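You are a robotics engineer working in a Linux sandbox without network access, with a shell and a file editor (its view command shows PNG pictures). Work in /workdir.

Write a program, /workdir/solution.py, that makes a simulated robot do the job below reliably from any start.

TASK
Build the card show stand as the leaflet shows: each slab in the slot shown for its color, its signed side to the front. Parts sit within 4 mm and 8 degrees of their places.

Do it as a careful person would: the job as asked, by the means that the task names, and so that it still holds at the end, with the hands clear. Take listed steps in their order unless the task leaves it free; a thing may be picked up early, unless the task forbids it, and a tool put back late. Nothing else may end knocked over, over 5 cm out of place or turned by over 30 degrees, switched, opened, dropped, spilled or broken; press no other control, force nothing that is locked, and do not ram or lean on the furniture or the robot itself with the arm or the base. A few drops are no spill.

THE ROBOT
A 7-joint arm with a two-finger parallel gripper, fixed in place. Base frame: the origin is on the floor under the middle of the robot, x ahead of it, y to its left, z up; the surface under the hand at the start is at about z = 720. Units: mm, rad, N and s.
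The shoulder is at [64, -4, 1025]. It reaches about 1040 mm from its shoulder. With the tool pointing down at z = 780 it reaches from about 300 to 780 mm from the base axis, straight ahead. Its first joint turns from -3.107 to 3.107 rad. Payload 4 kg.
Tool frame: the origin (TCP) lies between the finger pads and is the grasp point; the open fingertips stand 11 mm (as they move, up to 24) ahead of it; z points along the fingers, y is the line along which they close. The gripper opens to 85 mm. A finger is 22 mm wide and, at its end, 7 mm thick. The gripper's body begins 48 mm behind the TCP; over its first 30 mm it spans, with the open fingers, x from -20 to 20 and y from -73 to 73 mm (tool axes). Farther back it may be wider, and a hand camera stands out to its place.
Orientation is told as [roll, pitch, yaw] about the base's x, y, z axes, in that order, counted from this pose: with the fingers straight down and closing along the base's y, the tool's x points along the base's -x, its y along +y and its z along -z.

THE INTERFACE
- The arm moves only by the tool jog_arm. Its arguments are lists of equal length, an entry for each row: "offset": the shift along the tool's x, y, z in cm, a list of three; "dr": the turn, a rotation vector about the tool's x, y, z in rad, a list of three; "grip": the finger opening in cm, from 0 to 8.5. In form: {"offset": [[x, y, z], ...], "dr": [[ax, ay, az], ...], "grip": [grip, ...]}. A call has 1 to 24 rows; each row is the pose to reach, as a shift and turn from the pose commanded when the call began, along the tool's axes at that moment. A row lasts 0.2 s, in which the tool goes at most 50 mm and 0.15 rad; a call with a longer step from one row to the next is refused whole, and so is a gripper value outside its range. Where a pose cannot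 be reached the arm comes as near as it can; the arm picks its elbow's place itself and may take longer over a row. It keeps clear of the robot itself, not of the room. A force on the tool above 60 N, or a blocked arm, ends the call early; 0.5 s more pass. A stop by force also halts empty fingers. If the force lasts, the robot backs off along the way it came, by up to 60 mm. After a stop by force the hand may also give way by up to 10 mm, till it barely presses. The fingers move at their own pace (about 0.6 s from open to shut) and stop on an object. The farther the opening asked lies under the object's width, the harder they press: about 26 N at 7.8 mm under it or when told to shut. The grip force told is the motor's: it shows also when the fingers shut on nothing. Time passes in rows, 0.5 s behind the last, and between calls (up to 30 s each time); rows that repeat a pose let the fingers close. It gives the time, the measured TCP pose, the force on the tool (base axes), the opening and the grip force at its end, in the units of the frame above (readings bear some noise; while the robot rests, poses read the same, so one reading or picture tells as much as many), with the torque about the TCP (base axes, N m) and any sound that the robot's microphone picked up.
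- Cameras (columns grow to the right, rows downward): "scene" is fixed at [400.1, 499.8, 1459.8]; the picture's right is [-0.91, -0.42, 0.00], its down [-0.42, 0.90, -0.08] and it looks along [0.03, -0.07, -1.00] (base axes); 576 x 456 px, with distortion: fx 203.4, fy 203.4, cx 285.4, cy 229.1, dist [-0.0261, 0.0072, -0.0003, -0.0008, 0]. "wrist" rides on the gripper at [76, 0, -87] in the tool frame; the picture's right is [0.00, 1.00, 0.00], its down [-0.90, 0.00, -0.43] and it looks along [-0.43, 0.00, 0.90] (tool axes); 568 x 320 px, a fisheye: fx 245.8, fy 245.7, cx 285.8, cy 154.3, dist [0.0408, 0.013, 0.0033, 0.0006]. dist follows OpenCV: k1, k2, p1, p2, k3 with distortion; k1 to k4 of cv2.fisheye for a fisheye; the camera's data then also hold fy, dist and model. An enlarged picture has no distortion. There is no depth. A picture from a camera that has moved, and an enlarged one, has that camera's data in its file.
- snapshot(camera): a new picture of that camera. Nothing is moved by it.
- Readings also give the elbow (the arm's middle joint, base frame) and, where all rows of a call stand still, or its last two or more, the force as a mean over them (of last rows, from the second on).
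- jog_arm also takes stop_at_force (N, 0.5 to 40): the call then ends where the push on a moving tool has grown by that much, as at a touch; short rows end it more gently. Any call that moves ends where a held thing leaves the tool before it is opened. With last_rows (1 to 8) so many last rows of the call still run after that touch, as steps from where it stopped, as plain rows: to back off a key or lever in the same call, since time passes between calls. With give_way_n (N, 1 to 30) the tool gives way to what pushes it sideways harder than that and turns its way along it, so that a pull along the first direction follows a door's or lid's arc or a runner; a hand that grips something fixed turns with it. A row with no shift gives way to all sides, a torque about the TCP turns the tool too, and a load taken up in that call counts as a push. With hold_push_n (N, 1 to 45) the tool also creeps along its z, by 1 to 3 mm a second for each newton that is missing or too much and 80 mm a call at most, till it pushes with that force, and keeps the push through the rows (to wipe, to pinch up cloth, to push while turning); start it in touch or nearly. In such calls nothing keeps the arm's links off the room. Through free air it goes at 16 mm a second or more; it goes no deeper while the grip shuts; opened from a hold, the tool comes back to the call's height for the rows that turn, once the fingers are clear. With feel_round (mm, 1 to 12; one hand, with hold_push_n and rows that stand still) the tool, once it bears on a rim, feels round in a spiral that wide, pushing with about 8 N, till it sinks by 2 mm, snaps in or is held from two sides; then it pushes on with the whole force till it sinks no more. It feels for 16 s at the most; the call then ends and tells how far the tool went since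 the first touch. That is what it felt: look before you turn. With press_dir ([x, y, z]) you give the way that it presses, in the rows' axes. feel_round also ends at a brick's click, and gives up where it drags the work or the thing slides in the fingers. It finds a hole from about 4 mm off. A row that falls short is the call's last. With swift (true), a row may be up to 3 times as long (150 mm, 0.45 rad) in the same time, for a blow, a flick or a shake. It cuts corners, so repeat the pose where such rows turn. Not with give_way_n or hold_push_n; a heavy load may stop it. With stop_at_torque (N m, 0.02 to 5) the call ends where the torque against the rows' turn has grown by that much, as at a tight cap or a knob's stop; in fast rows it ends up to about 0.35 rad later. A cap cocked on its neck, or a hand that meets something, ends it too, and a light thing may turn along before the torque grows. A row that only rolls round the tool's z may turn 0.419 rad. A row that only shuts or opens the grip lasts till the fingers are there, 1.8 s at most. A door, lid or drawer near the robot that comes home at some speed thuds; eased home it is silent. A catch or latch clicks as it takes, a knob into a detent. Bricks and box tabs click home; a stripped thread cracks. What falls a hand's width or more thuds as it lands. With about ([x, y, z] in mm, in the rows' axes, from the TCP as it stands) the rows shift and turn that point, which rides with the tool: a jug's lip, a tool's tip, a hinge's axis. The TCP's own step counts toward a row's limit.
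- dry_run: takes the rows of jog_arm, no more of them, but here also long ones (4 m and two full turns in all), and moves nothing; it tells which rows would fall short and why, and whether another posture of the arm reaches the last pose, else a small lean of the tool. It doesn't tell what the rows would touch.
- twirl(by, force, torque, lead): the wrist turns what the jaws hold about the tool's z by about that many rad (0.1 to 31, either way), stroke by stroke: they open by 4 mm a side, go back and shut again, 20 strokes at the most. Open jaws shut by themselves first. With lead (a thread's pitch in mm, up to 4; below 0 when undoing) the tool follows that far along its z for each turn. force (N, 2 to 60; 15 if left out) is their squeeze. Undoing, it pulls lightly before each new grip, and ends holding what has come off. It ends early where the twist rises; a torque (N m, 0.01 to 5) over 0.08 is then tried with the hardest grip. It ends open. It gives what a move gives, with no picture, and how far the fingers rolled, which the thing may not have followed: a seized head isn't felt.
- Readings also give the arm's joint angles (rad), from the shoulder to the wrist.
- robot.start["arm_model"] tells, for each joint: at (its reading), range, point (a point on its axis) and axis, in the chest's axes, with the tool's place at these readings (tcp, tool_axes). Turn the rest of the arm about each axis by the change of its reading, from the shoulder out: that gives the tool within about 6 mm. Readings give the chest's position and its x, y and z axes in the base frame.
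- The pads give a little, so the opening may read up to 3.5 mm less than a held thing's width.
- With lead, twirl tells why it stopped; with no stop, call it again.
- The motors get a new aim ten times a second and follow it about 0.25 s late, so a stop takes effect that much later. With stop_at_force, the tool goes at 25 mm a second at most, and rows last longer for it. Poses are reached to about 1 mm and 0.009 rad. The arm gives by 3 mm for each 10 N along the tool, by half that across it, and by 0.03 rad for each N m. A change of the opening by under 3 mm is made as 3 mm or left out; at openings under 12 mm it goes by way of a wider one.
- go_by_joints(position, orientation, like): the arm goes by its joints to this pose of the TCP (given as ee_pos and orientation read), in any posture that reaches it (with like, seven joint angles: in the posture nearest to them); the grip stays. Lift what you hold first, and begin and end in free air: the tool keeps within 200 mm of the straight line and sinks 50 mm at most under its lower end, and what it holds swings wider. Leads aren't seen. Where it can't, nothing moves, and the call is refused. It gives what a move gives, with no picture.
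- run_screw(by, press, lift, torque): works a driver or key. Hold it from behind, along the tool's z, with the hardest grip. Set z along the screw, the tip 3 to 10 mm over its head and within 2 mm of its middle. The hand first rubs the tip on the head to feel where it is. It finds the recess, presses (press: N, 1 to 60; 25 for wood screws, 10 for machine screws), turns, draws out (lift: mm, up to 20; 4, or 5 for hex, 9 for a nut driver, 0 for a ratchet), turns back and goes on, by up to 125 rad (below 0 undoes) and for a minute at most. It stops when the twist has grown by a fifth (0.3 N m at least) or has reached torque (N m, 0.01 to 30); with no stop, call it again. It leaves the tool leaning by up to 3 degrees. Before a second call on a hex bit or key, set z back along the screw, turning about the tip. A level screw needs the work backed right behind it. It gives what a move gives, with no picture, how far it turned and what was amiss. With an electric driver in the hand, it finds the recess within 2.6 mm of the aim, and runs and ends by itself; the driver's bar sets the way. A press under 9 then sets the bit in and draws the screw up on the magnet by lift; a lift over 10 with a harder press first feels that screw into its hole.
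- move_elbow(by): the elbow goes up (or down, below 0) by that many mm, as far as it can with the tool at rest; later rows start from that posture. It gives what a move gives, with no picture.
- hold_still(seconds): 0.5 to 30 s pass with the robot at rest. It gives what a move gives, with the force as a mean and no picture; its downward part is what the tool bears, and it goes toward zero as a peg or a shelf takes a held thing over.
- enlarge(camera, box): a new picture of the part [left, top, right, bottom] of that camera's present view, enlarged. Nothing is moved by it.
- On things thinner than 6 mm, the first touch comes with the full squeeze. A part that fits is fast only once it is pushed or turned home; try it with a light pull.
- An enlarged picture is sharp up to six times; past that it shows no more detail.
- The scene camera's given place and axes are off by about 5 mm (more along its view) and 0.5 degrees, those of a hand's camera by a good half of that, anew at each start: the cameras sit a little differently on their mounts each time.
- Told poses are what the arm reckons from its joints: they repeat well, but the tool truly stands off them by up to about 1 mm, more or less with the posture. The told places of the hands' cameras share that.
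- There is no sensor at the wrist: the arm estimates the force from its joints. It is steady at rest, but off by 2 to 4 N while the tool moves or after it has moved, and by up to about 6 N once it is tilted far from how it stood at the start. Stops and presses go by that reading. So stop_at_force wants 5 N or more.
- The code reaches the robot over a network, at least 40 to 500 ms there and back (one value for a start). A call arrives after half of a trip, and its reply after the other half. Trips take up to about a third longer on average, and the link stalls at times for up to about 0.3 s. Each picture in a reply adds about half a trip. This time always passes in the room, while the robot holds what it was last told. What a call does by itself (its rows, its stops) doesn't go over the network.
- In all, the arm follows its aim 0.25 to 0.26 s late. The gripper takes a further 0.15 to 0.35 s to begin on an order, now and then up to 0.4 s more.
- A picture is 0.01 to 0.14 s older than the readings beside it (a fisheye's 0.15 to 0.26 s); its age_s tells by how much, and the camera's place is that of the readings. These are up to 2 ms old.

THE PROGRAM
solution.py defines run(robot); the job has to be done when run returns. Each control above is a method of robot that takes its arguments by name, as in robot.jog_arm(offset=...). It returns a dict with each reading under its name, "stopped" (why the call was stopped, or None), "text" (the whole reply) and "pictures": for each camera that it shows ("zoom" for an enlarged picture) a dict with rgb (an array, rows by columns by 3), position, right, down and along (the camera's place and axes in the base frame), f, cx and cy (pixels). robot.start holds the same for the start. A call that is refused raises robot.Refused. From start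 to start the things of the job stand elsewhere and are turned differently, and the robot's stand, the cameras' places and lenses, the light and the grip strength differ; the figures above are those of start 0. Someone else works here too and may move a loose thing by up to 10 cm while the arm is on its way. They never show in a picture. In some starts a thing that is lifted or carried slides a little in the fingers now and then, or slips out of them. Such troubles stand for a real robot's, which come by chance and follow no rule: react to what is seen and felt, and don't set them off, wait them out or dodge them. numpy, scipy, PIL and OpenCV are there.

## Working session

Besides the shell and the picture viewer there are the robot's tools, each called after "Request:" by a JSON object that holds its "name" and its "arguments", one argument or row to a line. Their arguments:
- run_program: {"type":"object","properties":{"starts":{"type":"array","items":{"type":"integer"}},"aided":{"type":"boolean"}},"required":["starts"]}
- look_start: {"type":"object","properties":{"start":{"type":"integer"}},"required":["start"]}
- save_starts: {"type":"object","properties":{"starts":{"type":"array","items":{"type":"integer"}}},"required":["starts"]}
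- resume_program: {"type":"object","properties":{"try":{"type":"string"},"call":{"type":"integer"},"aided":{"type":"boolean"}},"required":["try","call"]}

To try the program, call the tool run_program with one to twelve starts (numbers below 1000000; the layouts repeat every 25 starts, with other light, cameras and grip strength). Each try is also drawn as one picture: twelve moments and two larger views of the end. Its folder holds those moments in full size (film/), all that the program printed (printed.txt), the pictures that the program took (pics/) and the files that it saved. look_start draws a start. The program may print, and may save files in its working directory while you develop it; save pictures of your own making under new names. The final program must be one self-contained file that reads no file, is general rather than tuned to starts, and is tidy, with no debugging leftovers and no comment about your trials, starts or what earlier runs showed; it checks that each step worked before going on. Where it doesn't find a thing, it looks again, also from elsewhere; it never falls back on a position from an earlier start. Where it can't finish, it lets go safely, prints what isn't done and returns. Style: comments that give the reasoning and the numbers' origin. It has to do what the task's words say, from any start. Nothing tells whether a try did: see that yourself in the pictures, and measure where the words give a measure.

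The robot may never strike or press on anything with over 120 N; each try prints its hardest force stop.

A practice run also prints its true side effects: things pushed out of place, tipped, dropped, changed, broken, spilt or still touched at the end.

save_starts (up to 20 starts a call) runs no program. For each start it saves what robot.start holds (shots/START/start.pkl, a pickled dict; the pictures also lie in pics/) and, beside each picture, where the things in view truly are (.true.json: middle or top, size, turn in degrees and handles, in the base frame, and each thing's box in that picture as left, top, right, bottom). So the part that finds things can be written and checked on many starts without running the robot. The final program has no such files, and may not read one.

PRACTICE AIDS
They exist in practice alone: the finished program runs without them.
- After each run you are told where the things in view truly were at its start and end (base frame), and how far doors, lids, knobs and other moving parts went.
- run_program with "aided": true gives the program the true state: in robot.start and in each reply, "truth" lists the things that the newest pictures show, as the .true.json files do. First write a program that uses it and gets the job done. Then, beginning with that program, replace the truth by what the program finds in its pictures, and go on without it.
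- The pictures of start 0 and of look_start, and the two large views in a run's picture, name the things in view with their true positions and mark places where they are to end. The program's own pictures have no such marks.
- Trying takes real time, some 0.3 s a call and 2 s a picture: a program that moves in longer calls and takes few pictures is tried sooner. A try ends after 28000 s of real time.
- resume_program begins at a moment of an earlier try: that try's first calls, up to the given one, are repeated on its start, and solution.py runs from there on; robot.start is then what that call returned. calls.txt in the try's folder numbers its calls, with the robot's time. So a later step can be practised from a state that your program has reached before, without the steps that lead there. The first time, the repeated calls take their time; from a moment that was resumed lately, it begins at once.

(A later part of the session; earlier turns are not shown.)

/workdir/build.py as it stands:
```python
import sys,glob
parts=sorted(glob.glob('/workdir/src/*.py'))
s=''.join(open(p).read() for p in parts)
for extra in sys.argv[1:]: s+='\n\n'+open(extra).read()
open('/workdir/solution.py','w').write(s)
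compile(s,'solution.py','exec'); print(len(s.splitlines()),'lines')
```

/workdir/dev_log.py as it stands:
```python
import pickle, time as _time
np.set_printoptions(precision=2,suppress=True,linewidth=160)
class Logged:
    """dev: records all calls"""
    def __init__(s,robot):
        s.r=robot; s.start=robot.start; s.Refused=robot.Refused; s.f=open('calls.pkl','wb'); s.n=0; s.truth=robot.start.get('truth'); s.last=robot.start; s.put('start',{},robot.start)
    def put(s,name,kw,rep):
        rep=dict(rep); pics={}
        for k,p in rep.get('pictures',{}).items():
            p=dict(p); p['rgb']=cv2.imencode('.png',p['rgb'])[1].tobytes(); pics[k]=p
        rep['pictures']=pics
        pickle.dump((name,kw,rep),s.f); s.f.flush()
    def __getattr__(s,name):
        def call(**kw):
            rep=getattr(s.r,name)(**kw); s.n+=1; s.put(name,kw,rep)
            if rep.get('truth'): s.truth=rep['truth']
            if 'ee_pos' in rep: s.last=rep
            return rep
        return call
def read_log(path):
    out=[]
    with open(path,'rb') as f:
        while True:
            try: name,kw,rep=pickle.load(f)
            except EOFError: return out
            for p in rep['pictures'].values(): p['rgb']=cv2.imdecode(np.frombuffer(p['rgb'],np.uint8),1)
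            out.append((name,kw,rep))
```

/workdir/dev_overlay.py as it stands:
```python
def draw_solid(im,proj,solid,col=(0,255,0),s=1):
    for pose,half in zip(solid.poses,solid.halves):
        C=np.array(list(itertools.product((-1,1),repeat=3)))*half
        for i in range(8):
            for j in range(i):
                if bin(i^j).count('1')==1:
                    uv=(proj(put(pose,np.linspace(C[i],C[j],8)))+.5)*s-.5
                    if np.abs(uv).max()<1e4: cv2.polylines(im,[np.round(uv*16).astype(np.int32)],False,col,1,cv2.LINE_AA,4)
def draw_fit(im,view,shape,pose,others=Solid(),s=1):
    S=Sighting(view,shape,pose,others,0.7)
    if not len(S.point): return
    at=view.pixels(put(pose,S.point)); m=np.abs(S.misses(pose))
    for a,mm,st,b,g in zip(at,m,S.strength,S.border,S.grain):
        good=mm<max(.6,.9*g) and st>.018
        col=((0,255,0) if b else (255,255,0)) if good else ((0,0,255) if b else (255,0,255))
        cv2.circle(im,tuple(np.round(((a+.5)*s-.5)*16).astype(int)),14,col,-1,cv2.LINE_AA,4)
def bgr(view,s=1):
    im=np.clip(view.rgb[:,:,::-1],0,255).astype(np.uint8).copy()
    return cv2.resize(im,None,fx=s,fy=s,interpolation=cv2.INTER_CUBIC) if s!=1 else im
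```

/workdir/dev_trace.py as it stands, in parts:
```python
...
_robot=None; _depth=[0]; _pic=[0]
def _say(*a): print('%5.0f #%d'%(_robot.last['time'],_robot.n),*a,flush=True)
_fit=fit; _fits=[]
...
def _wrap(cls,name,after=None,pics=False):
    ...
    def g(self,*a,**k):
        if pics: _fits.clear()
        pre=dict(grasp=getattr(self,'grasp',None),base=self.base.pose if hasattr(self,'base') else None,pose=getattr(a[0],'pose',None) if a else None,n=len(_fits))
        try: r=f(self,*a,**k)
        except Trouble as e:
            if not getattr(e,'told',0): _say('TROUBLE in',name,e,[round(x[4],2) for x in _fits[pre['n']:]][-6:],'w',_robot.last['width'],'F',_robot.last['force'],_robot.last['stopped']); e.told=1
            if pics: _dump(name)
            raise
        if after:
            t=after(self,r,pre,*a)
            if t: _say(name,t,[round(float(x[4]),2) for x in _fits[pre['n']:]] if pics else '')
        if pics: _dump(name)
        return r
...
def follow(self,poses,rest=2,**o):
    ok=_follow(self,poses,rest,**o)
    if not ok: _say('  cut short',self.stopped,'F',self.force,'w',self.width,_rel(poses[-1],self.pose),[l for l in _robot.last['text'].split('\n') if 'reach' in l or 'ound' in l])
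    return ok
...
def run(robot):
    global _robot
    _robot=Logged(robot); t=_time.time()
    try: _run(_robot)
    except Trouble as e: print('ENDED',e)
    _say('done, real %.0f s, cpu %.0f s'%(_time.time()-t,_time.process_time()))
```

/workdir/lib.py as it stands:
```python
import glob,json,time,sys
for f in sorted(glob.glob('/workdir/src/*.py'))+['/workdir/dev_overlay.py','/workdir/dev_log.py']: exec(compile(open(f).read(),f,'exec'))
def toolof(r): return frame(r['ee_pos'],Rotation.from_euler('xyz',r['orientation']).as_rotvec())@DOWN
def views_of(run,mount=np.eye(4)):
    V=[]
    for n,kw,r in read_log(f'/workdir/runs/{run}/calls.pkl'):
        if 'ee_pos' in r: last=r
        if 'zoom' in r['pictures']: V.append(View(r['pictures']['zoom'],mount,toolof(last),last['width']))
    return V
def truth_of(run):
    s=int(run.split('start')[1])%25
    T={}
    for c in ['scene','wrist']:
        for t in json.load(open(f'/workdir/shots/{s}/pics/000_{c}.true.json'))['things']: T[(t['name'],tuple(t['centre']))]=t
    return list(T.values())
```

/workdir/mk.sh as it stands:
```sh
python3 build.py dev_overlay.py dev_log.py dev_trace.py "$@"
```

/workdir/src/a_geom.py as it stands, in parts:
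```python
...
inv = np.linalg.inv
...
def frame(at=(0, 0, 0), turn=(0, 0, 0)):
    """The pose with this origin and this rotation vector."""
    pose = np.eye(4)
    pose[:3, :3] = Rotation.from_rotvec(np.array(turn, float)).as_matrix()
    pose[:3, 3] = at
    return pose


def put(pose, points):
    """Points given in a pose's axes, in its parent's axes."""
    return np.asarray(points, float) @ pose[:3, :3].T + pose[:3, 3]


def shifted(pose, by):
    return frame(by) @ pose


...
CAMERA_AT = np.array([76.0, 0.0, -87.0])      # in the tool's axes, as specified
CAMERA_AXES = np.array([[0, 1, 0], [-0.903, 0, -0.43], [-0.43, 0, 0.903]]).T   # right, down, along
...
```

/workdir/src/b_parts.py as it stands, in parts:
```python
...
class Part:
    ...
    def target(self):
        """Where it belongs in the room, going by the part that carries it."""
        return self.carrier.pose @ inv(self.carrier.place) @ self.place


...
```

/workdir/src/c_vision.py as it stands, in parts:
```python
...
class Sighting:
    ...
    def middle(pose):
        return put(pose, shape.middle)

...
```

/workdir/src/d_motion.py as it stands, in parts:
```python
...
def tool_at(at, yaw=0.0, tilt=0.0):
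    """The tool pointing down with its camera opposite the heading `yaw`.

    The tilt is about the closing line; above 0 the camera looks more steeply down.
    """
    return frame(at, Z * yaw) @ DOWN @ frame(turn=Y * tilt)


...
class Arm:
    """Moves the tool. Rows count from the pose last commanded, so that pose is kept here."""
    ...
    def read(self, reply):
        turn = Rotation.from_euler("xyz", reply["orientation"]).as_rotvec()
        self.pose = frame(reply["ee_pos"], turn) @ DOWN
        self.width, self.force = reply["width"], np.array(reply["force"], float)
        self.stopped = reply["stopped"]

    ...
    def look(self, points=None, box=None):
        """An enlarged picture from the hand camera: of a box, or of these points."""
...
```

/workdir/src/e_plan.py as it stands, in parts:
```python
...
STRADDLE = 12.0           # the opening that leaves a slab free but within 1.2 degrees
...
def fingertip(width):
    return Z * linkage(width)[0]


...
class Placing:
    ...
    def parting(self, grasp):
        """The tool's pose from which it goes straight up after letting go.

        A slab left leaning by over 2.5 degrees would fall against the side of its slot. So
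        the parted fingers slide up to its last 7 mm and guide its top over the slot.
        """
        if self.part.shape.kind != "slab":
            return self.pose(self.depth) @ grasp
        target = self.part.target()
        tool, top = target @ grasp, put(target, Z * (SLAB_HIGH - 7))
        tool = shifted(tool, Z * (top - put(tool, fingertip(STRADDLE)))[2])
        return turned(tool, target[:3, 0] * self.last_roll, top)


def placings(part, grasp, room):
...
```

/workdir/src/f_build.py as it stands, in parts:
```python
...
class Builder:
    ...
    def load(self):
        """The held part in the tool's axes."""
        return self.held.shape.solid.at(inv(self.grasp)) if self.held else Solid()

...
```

View /workdir/runs/014_start0/film.png

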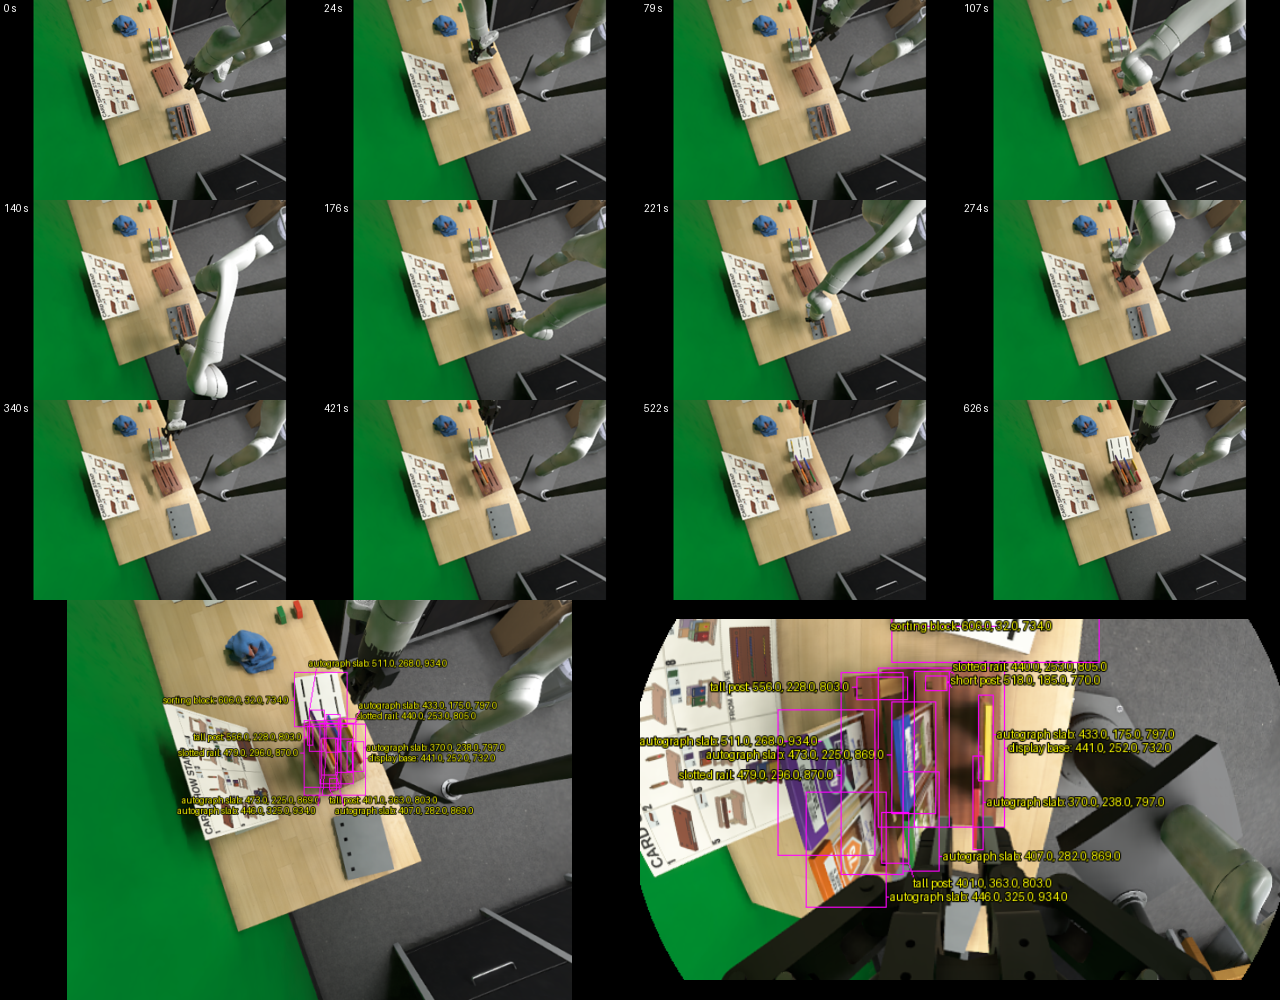

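```bash
cd /workdir && cp -r src src_v1 && ls runs/014_start0 | head -30 && cut -c1-200 runs/014_start0/printed.txt | sed 's/stopped in row/row/; s/the force on the tool changed by as much as was asked; the commanded pose now lies on the row.s line, as far along as the tool got//'
```

```text
calls.pkl
calls.txt
film
film.png
ov_024_calibrate.jpg
ov_027_read_labels.jpg
ov_030_see_loose.jpg
ov_039_see_joint.jpg
ov_041_see_joint.jpg
ov_049_see_built.jpg
ov_052_see_loose.jpg
ov_062_see_joint.jpg
ov_064_see_joint.jpg
ov_070_see_built.jpg
ov_073_see_loose.jpg
ov_083_see_joint.jpg
ov_085_see_joint.jpg
ov_093_see_built.jpg
ov_096_see_loose.jpg
ov_105_see_joint.jpg
ov_107_see_joint.jpg
ov_115_see_built.jpg
ov_119_see_loose.jpg
ov_128_see_joint.jpg
ov_130_see_joint.jpg
ov_136_see_built.jpg
ov_139_see_loose.jpg
ov_149_see_joint.jpg
ov_151_see_joint.jpg
ov_158_see_built.jpg
   45 #24 calibrate [-0.6  2.4 -1.4] [ 2 -3  6] base [439.95 252.46 744.54] -41.1 [1.0, 1.0, 1.0, 0.99, 1.0, 1.0]
   82 #27 survey lep:299,489,740/39 rip:189,631,740/39 tor:138,479,740/128 lep:262,536,740/38 rip:226,584,740/34 mir:192,520,740/128 ors:522,39,726/-56 pus:574,79,726/-56 grs:580,-47,726/124 bls:689,2
   89 #30 see_loose left tall post [-0.6 -0.4  0.1] [  0   0 -21] [1.0]
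  101 #37 pick w 20.0 tilt 0.00 z 110 q [566.08   1.03  -0.45] 
  105 #39 see_joint held [-0.  -0.4  0.2] [ 1 -1  0] stand [-0.1 -0.1 -0.1] [0 0 0] [0.97, 0.87, 1.0]
  107 #40 carry roll 0.00/0.00 depth 15.0 q [524.34   0.96  -1.53] 
  107 #41 see_joint held [-0.3 -0.  -0.7] [ 3 -6  0] stand [ 0.3 -0.4  0.2] [ 0  0 -2] [0.94, 0.97]
  115 #46 insert off [-0.2 -0.5 -0.8] F [ 1.1 -1.1  0.4] None 
  118 #49 see_built left tall post [-0.5 -0.2 -0.1] [ 1 12  2] [0.93]
  128 #52 see_loose right tall post [ 0.1 -0.2  0.2] [  0   0 -22] [0.97]
  140 #59 pick w 20.0 tilt 0.00 z 110 q [664.52   1.3    2.44] 
  146 #62 see_joint held [ 0.  -0.3  0.5] [-1  2  0] stand [-0.1  0.7  0. ] [0 0 2] [1.0, 0.93, 1.0]
  148 #63 carry roll 0.00/0.00 depth 15.0 q [569.32   1.05   1.99] 
  148 #64 see_joint held [-0.4  0.   0.1] [-1  2  0] stand [ 0.1 -0.4  0. ] [0 0 2] [0.96, 0.94, 1.0]
  154 #67 insert off [ 0.1  0.1 -0.4] F [ 0.3 -0.9  0.9] None 
  157 #70 see_built right tall post [-0.1 -0.   0.1] [-1 -3  1] [1.0]
  166 #73 see_loose top rail [0.1 0.4 0.9] [ 0 -1  0] [1.0]
  178 #80 pick w 30.0 tilt 0.00 z 31 q [491.91   0.73  -2.33] 
  186 #83 see_joint held [-0.5 -0.2 -0.2] [ 0  0 -1] stand [-0.   0.3 -0.1] [ 0  0 -2] [0.9, 0.9, 1.0]
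  188 #84 carry roll 0.00/0.00 depth 18.0 q [550.62   1.08   1.81] 
  188 #85 see_joint held [-0.5 -0.3 -0.1] [0 0 0] stand [-0.3 -0.2 -0.2] [0 0 0] [1.0, 1.0, 1.0]
  197 #90 insert off [-0.   0.1 -0.1] F [ 1.1 -1.6  2. ] None 
  200 #93 see_built top rail [-0.1  0.2  0.1] [-5  0 -2] [1.0, 0.95]
  209 #96 see_loose left short post [-0.2  0.7  0.5] [0 0 0] [1.0]
  221 #103 pick w 20.0 tilt -0.40 z 44 q [522.6    0.72  -1.48] 
  226 #105 see_joint held [-0.2  0.2 -0.5] [0 0 0] stand [-0.   0.   0.2] [ 0 -1  1] [0.89, 0.95, 0.96]
  229 #106 carry roll 0.00/0.00 depth 15.0 q [323.21   0.05  -0.5 ] 
  229 #107 see_joint held [0.3 0.1 0.4] [ 1 -1  0] stand [-0.2  0.1 -0.1] [ 0 -1 -1] [0.93, 1.0, 1.0]
  237 #112 insert off [0.5 0.  0.1] F [ 2.  -0.5  2.7] None 
  240 #115 see_built left short post [-0.5  0.1  0.1] [-2 -1  3] [1.0, 0.98]
  254 #119 see_loose right short post [ 0.1 -0.1  0.4] [ 0  0 54] [0.99]
  264 #124 pick w 20.0 tilt -0.20 z 45 q [563.21   0.76   2.32] 
  278 #128 see_joint held [-1.   0.4  1.3] [0 2 0] stand [ 0.   1.1 -0.1] [ 1 -1  2] [0.96, 0.93]
  281 #129 carry roll 0.00/0.00 depth 15.0 q [447.46   0.49  -2.41] 
  281 #130 see_joint held [ 0.3 -0.4  0.2] [ 0 -1  0] stand [ 0.1 -0.1  0.2] [0 0 0] [1.0, 1.0, 1.0]
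  287 #133 insert off [0.3 0.1 0.7] F [-0.8 -0.6  4.9] None 
  290 #136 see_built right short post [-0.2  0.6  0.2] [2 1 2] [1.0, 0.97]
  302 #139 see_loose middle rail [0.  0.6 0.6] [ 0 -1  0] [1.0]
  314 #146 pick w 30.0 tilt -0.00 z 31 q [544.06   0.85  -2.23] 
  323 #149 see_joint held [-0.7 -0.1 -0.1] [ 0  1 -1] stand [ 0.2  0.4 -0.3] [-1  1 -1] [0.91, 0.93, 0.99]
  325 #150 carry roll 0.20/0.00 depth 5.2 q [411.46   0.49   2.01] 
  325 #151 see_joint held [ 0.2  0.1 -0. ] [ 0  0 -1] stand [0.4 0.1 0.1] [ 0 -1 -1] [0.97, 0.97, 0.95]
  331 #155 insert off [-0.3 -0.   0.2] F [ 1.  -0.8  0.7] None 
  334 #158 see_built middle rail [-0.6  0.2  0.2] [-2  2  2] [0.95, 0.93]
  338 #160 see_loose orange slab [0.2 0.  0.3] [ 0  0 -5] [1.0]
  350 #167 pick w 6.5 tilt 0.00 z 132 q [494.67   0.92   2.07] 
  355 #169 see_joint held [-0.2 -0.6 -0.2] [0 0 2] stand [-0.   0.1 -0.1] [1 0 0] [1.0, 1.0, 0.89, 0.79]
  357 #170 carry roll 0.00/0.00 depth 15.0 q [591.64   1.37   1.73] 
  357 #171 see_joint held [-0.1  0.1 -0.2] [0 0 1] stand [-0.  -0.1 -0.2] [0 0 0] [1.0, 1.0, 0.93, 0.82]
  365 #176 insert off [-0.1  0.5  0. ] F [ 0.4 -0.5  2.3] None 
  371 #180 see_built orange slab [-0.2  0.2  0.4] [ 3 -1 -1] [0.95, 1.0]
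  376 #182 see_loose purple slab [ 0.7 -0.2  0. ] [0 0 5] [0.89]
  388 #189 pick w 6.5 tilt 0.00 z 132 q [546.06   1.01   2.02] 
  393 #191 see_joint held [ 5.8 -0.5  0.8] [  2 -14   0] stand [-0.3  0.   0.1] [ 0  0 -1] [0.71, 0.95, 0.94, 0.87]
  396 #192 carry roll 0.00/0.00 depth 15.0 q [609.97   1.41   1.89] 
  396 #193 see_joint held [-0.4  0.5 -4.1] [ 1 13 -1] stand [0.4 0.3 0.2] [0 0 0] [0.9, 0.93, 1.0]
  404 #198 insert off [ 0.4 -0.  -0.9] F [ 0.4 -0.6  0. ] None 
  409 #202 see_built purple slab [ 0.1  0.8 -0.4] [10 -6  1] [0.94, 1.0]
  421 #205 see_loose green slab [0.4 0.1 0.4] [0 0 8] [1.0]
  433 #212 pick w 6.5 tilt 0.00 z 141 q [551.45   1.04  -0.89] 
  442 #215 see_joint held [-0.6 -0.3 -0.2] [-1  1  1] stand [-0.  -0.  -0.1] [ 0 -1  0] [1.0, 1.0, 0.92, 0.87]
  444 #216 carry roll 0.08/0.09 depth 14.9 q [481.81   1.     1.77] 
  444 #217 see_joint held [0.  0.  0.3] [0 1 0] stand [ 0.2 -0.1  0.2] [-1  0  0] [1.0, 1.0, 0.94, 0.87]
  452 #222 insert off [-0.3  0.1 -0. ] F [ 0.  -0.4  0.8] None 
  457 #226 see_built green slab [0.2 0.2 0.1] [ 0 -7  1] [0.96, 1.0]
  468 #229 see_loose blue slab [ 0.1 -0.3  0.4] [ 0  0 -3] [1.0]
  477 #234 pick w 6.5 tilt -0.00 z 141 q [653.81   1.29   2.12] 
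  482 #236 see_joint held [-0.1 -0.2  0.3] [ 1  1 -1] stand [-0.3  0.2  0.1] [ 1 -1  0] [1.0, 1.0, 0.92, 0.86]
  486 #237 carry roll 0.08/0.09 depth 14.9 q [502.67   1.03   1.98] 
  486 #238 see_joint held [0.2 0.2 0.1] [ 0  0 -1] stand [0.2 0.2 0.5] [0 1 1] [1.0, 1.0, 0.95, 0.93]
  494 #243 insert off [-0.2  0.   0. ] F [ 1.1 -0.5  0.6] None 
  498 #247 see_built blue slab [-0.1  0.4 -0.3] [ 4 -5 -2] [0.95, 0.96]
  507 #249 see_loose red slab [0.3 0.  0.3] [0 0 3] [1.0]
  519 #256 pick w 6.5 tilt -0.00 z 141 q [601.8    1.15   2.18] 
  525 #259 see_joint held [ 2.2 -0.2  0. ] [ -1 -16   1] stand [ 0.1 -0.3 -0.3] [-1 -1 -1] [0.9, 0.92]
  529 #260 carry roll 0.08/0.09 depth 14.9 q [396.73   0.71   1.83] 
  529 #261 see_joint held [-0.1  0.   0.2] [0 1 1] stand [0.  0.1 0.4] [-1  0  1] [1.0, 1.0, 0.92]
  536 #266   cut short row 5:  F [ 1.7 -0.4  0.7] w 6.5 [ -
  537 #268 see_joint held [-0.2 -0.6 -0.1] [-1  2  0] stand [-0.1 -0.7 -0. ] [0 0 0] [1.0, 1.0, 0.91]
  544 #273   cut short row 6:  F [ 1.5 -0.3  0.9] w 6.5 [  
  545 #275 see_joint held [-0.4  0.1 -0.1] [0 2 0] stand [-0.1 -0.   0. ] [0 0 0] [1.0, 1.0, 0.9]
  551 #278 insert off [ 1.4  0.3 -0.1] F [-0.3 -0.4  0.8] None 
  556 #282 see_built red slab [ 0.1  0.1 -0.2] [17 -1 -2] [0.93, 0.94]
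  565 #284 see_loose yellow slab [-0.5  0.1  0.2] [ 0  0 -2] [1.0]
  575 #289 pick w 6.5 tilt -0.00 z 141 q [607.3    1.16   1.96] 
  583 #292 see_joint held [-3.  -0.2  0.1] [ 1 20  0] stand [-0.7  0.2  0. ] [1 1 0] [1.0, 0.89]
  586 #293 carry roll 0.08/0.09 depth 14.9 q [419.32   0.73  -1.12] 
  586 #294 see_joint held [ 0.1 -0.3 -0.1] [ 0 -1  0] stand [ 0.1 -0.4  0.3] [-1 -1  0] [1.0, 1.0, 0.94]
  593 #299   cut short row 5:  F [ 1.1 -0.6  1.6] w 6.5 [ -
  594 #301 see_joint held [-0.2 -0.1 -0.1] [-1 -1  0] stand [-0.3 -0.1 -0.1] [-1 -1  0] [1.0, 1.0, 0.95]
  601 #306   cut short row 6:  F [ 1.4 -0.4  1.5] w 6.5 [  
  603 #308 see_joint held [ 0.4  0.1 -0.2] [-1 -1 -1] stand [ 0.4  0.2 -0.1] [0 0 0] [1.0, 1.0, 0.95]
  610 #313   cut short row 5:  F [ 0.6 -1.   0.6] w 6.5 [ -
  611 #315 see_joint held [ 0.2 -0.1 -0.1] [ 0  0 -1] stand [ 0.1 -0.3 -0. ] [0 0 0] [1.0, 1.0, 0.95]
  619 #320 insert off [-1.3  0.2 -0.1] F [1.2 0.2 0.7] None 
  624 #324 see_built yellow slab [ 0.7 -0.3  6. ] [74  9  0] [0.77, 0.27, 0.98]
  626 #325 done, real 803 s, cpu 73 s
```

```bash
cd /workdir && cat montage.py; python3 - <<'E'
import cv2,numpy as np
d='runs/014_start0/'
ims=[cv2.imread(d+f) for f in ['ov_191_see_joint.jpg','ov_193_see_joint.jpg','ov_259_see_joint.jpg','ov_292_see_joint.jpg','ov_294_see_joint.jpg','ov_324_see_built.jpg']]
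print(ims[0].shape)
cv2.imwrite('pics/m.png',np.vstack([np.hstack(ims[:3]),np.hstack(ims[3:])]))
E
python3 -c "
import json;print(json.load(open('/workdir/shots/0/pics/000_scene.true.json'))['things'][7])"
```

```text
import sys, cv2, numpy as np
out=sys.argv[1]; cols=int(sys.argv[2]); fs=sys.argv[3:]
ims=[cv2.imread(f) for f in fs]
h=max(i.shape[0] for i in ims); w=max(i.shape[1] for i in ims)
rows=(len(ims)+cols-1)//cols
M=np.zeros((rows*h,cols*w,3),np.uint8)
for k,i in enumerate(ims):
    M[k//cols*h:k//cols*h+i.shape[0],k%cols*w:k%cols*w+i.shape[1]]=i
cv2.imwrite(out,M)
(568, 568, 3)
{'name': 'autograph slab', 'centre': [635.0, -11.0, 794.0], 'size': [80.0, 6.0, 136.0], 'yaw': -56.0, 'tilt': 0, 'foot_top_z': [726.0, 862.0], 'box': [283, 61, 289, 108]}
```

View /workdir/pics/m.png

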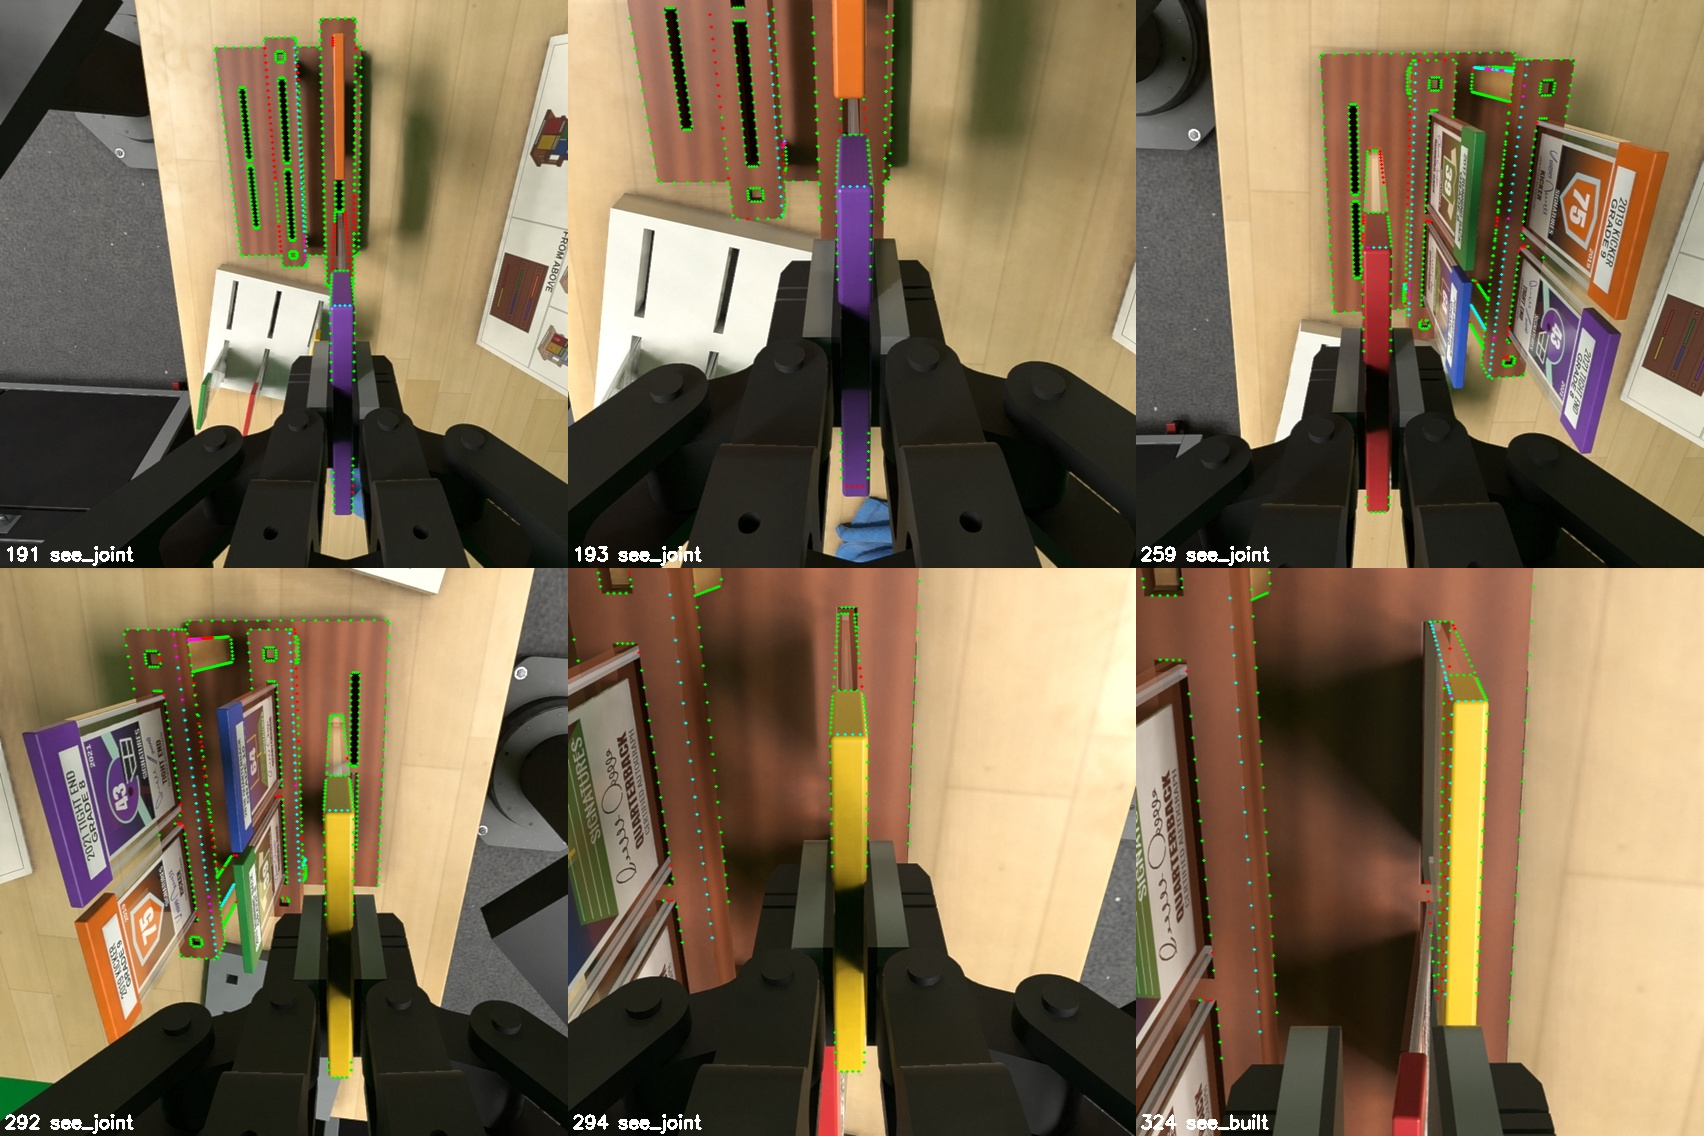

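```bash
cd /workdir && python3 - <<'E'
import re
s=open('dev_trace.py').read()
s=s.replace("def _say(*a): print('%5.0f #%d'%(_robot.last['time'],_robot.n),*a,flush=True)",
"""_tf=open('trace.txt','w')
def _say(*a,loud=False):
    print('%5.0f #%d'%(_robot.last['time'],_robot.n),*a,flush=True,file=_tf)
    if loud: print('%5.0f #%d'%(_robot.last['time'],_robot.n),*a,flush=True)""")
s=s.replace("_robot.last['stopped']); e.told=1","(_robot.last['stopped'] or '')[:40],loud=True); e.told=1")
s=s.replace("_say('  cut short',self.stopped,","_say('  cut short',(self.stopped or '')[:60],")
s=s.replace("_time.process_time()))","_time.process_time()),loud=True)")
open('dev_trace.py','w').write(s)
s=open('src/e_plan.py').read()
s=s.replace("""        tool = shifted(tool, Z * (top - put(tool, fingertip(STRADDLE)))[2])
""","""        tool = shifted(tool, Z * (top - put(tool, fingertip(STRADDLE)))[2])
        # It rests on the finger toward which it leans, 2.75 mm off their middle.
        tool = shifted(tool, target[:3, 1] * np.clip(60 * self.roll, -2.5, 2.5))
""")
open('src/e_plan.py','w').write(s)
open('dev_extra.py','w').write('''
_grip=Arm.grip
def grip(self,o):
    _grip(self,o)
    if o==0: self.look(box=(206,110,366,270)); _say('ref pic')
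Arm.grip=grip
_sj=Builder.see_joint
def sj(self,part,*more):
    _sj(self,part,*more)
    if part.shape.kind=='slab':
        self.arm.look(box=(206,110,366,270)); self.arm.look(box=(238,70,333,165)); _say('extra pics')
Builder.see_joint=sj
''')
E
python3 - <<'E'
exec(open('/workdir/lib.py').read())
# where do the slab's corners appear in the wrist picture?
g=tool_at(Z*(136-14+12))@frame(-Z*(fingertip(6.5)[2]-12))
for ov in (28,20,14):
    g=tool_at(Z*(136-ov+12))@frame(-Z*(fingertip(6.5)[2]-12))
    P=put(inv(g),[[-40,0,0],[-40,0,108],[-40,0,136],[40,0,136]])
    seen=(P-CAMERA_AT)@CAMERA_AXES; off=np.hypot(seen[:,0],seen[:,1])[:,None]+1e-9
    print(ov,(seen[:,:2]/off*np.arctan2(off,seen[:,2:])*250+[286,154])[:,1])
E
```

```text
28 [ 83.54 121.   144.71 279.68]
20 [ 82.14 116.07 136.65 268.69]
14 [ 81.15 112.76 131.36 260.91]
```

```bash
cd /workdir && sed -i 's/(206,110,366,270)/(176,70,396,290)/g; s/(238,70,333,165)/(238,58,333,153)/' dev_extra.py && sh mk.sh dev_extra.py
```

```text
1673 lines
```

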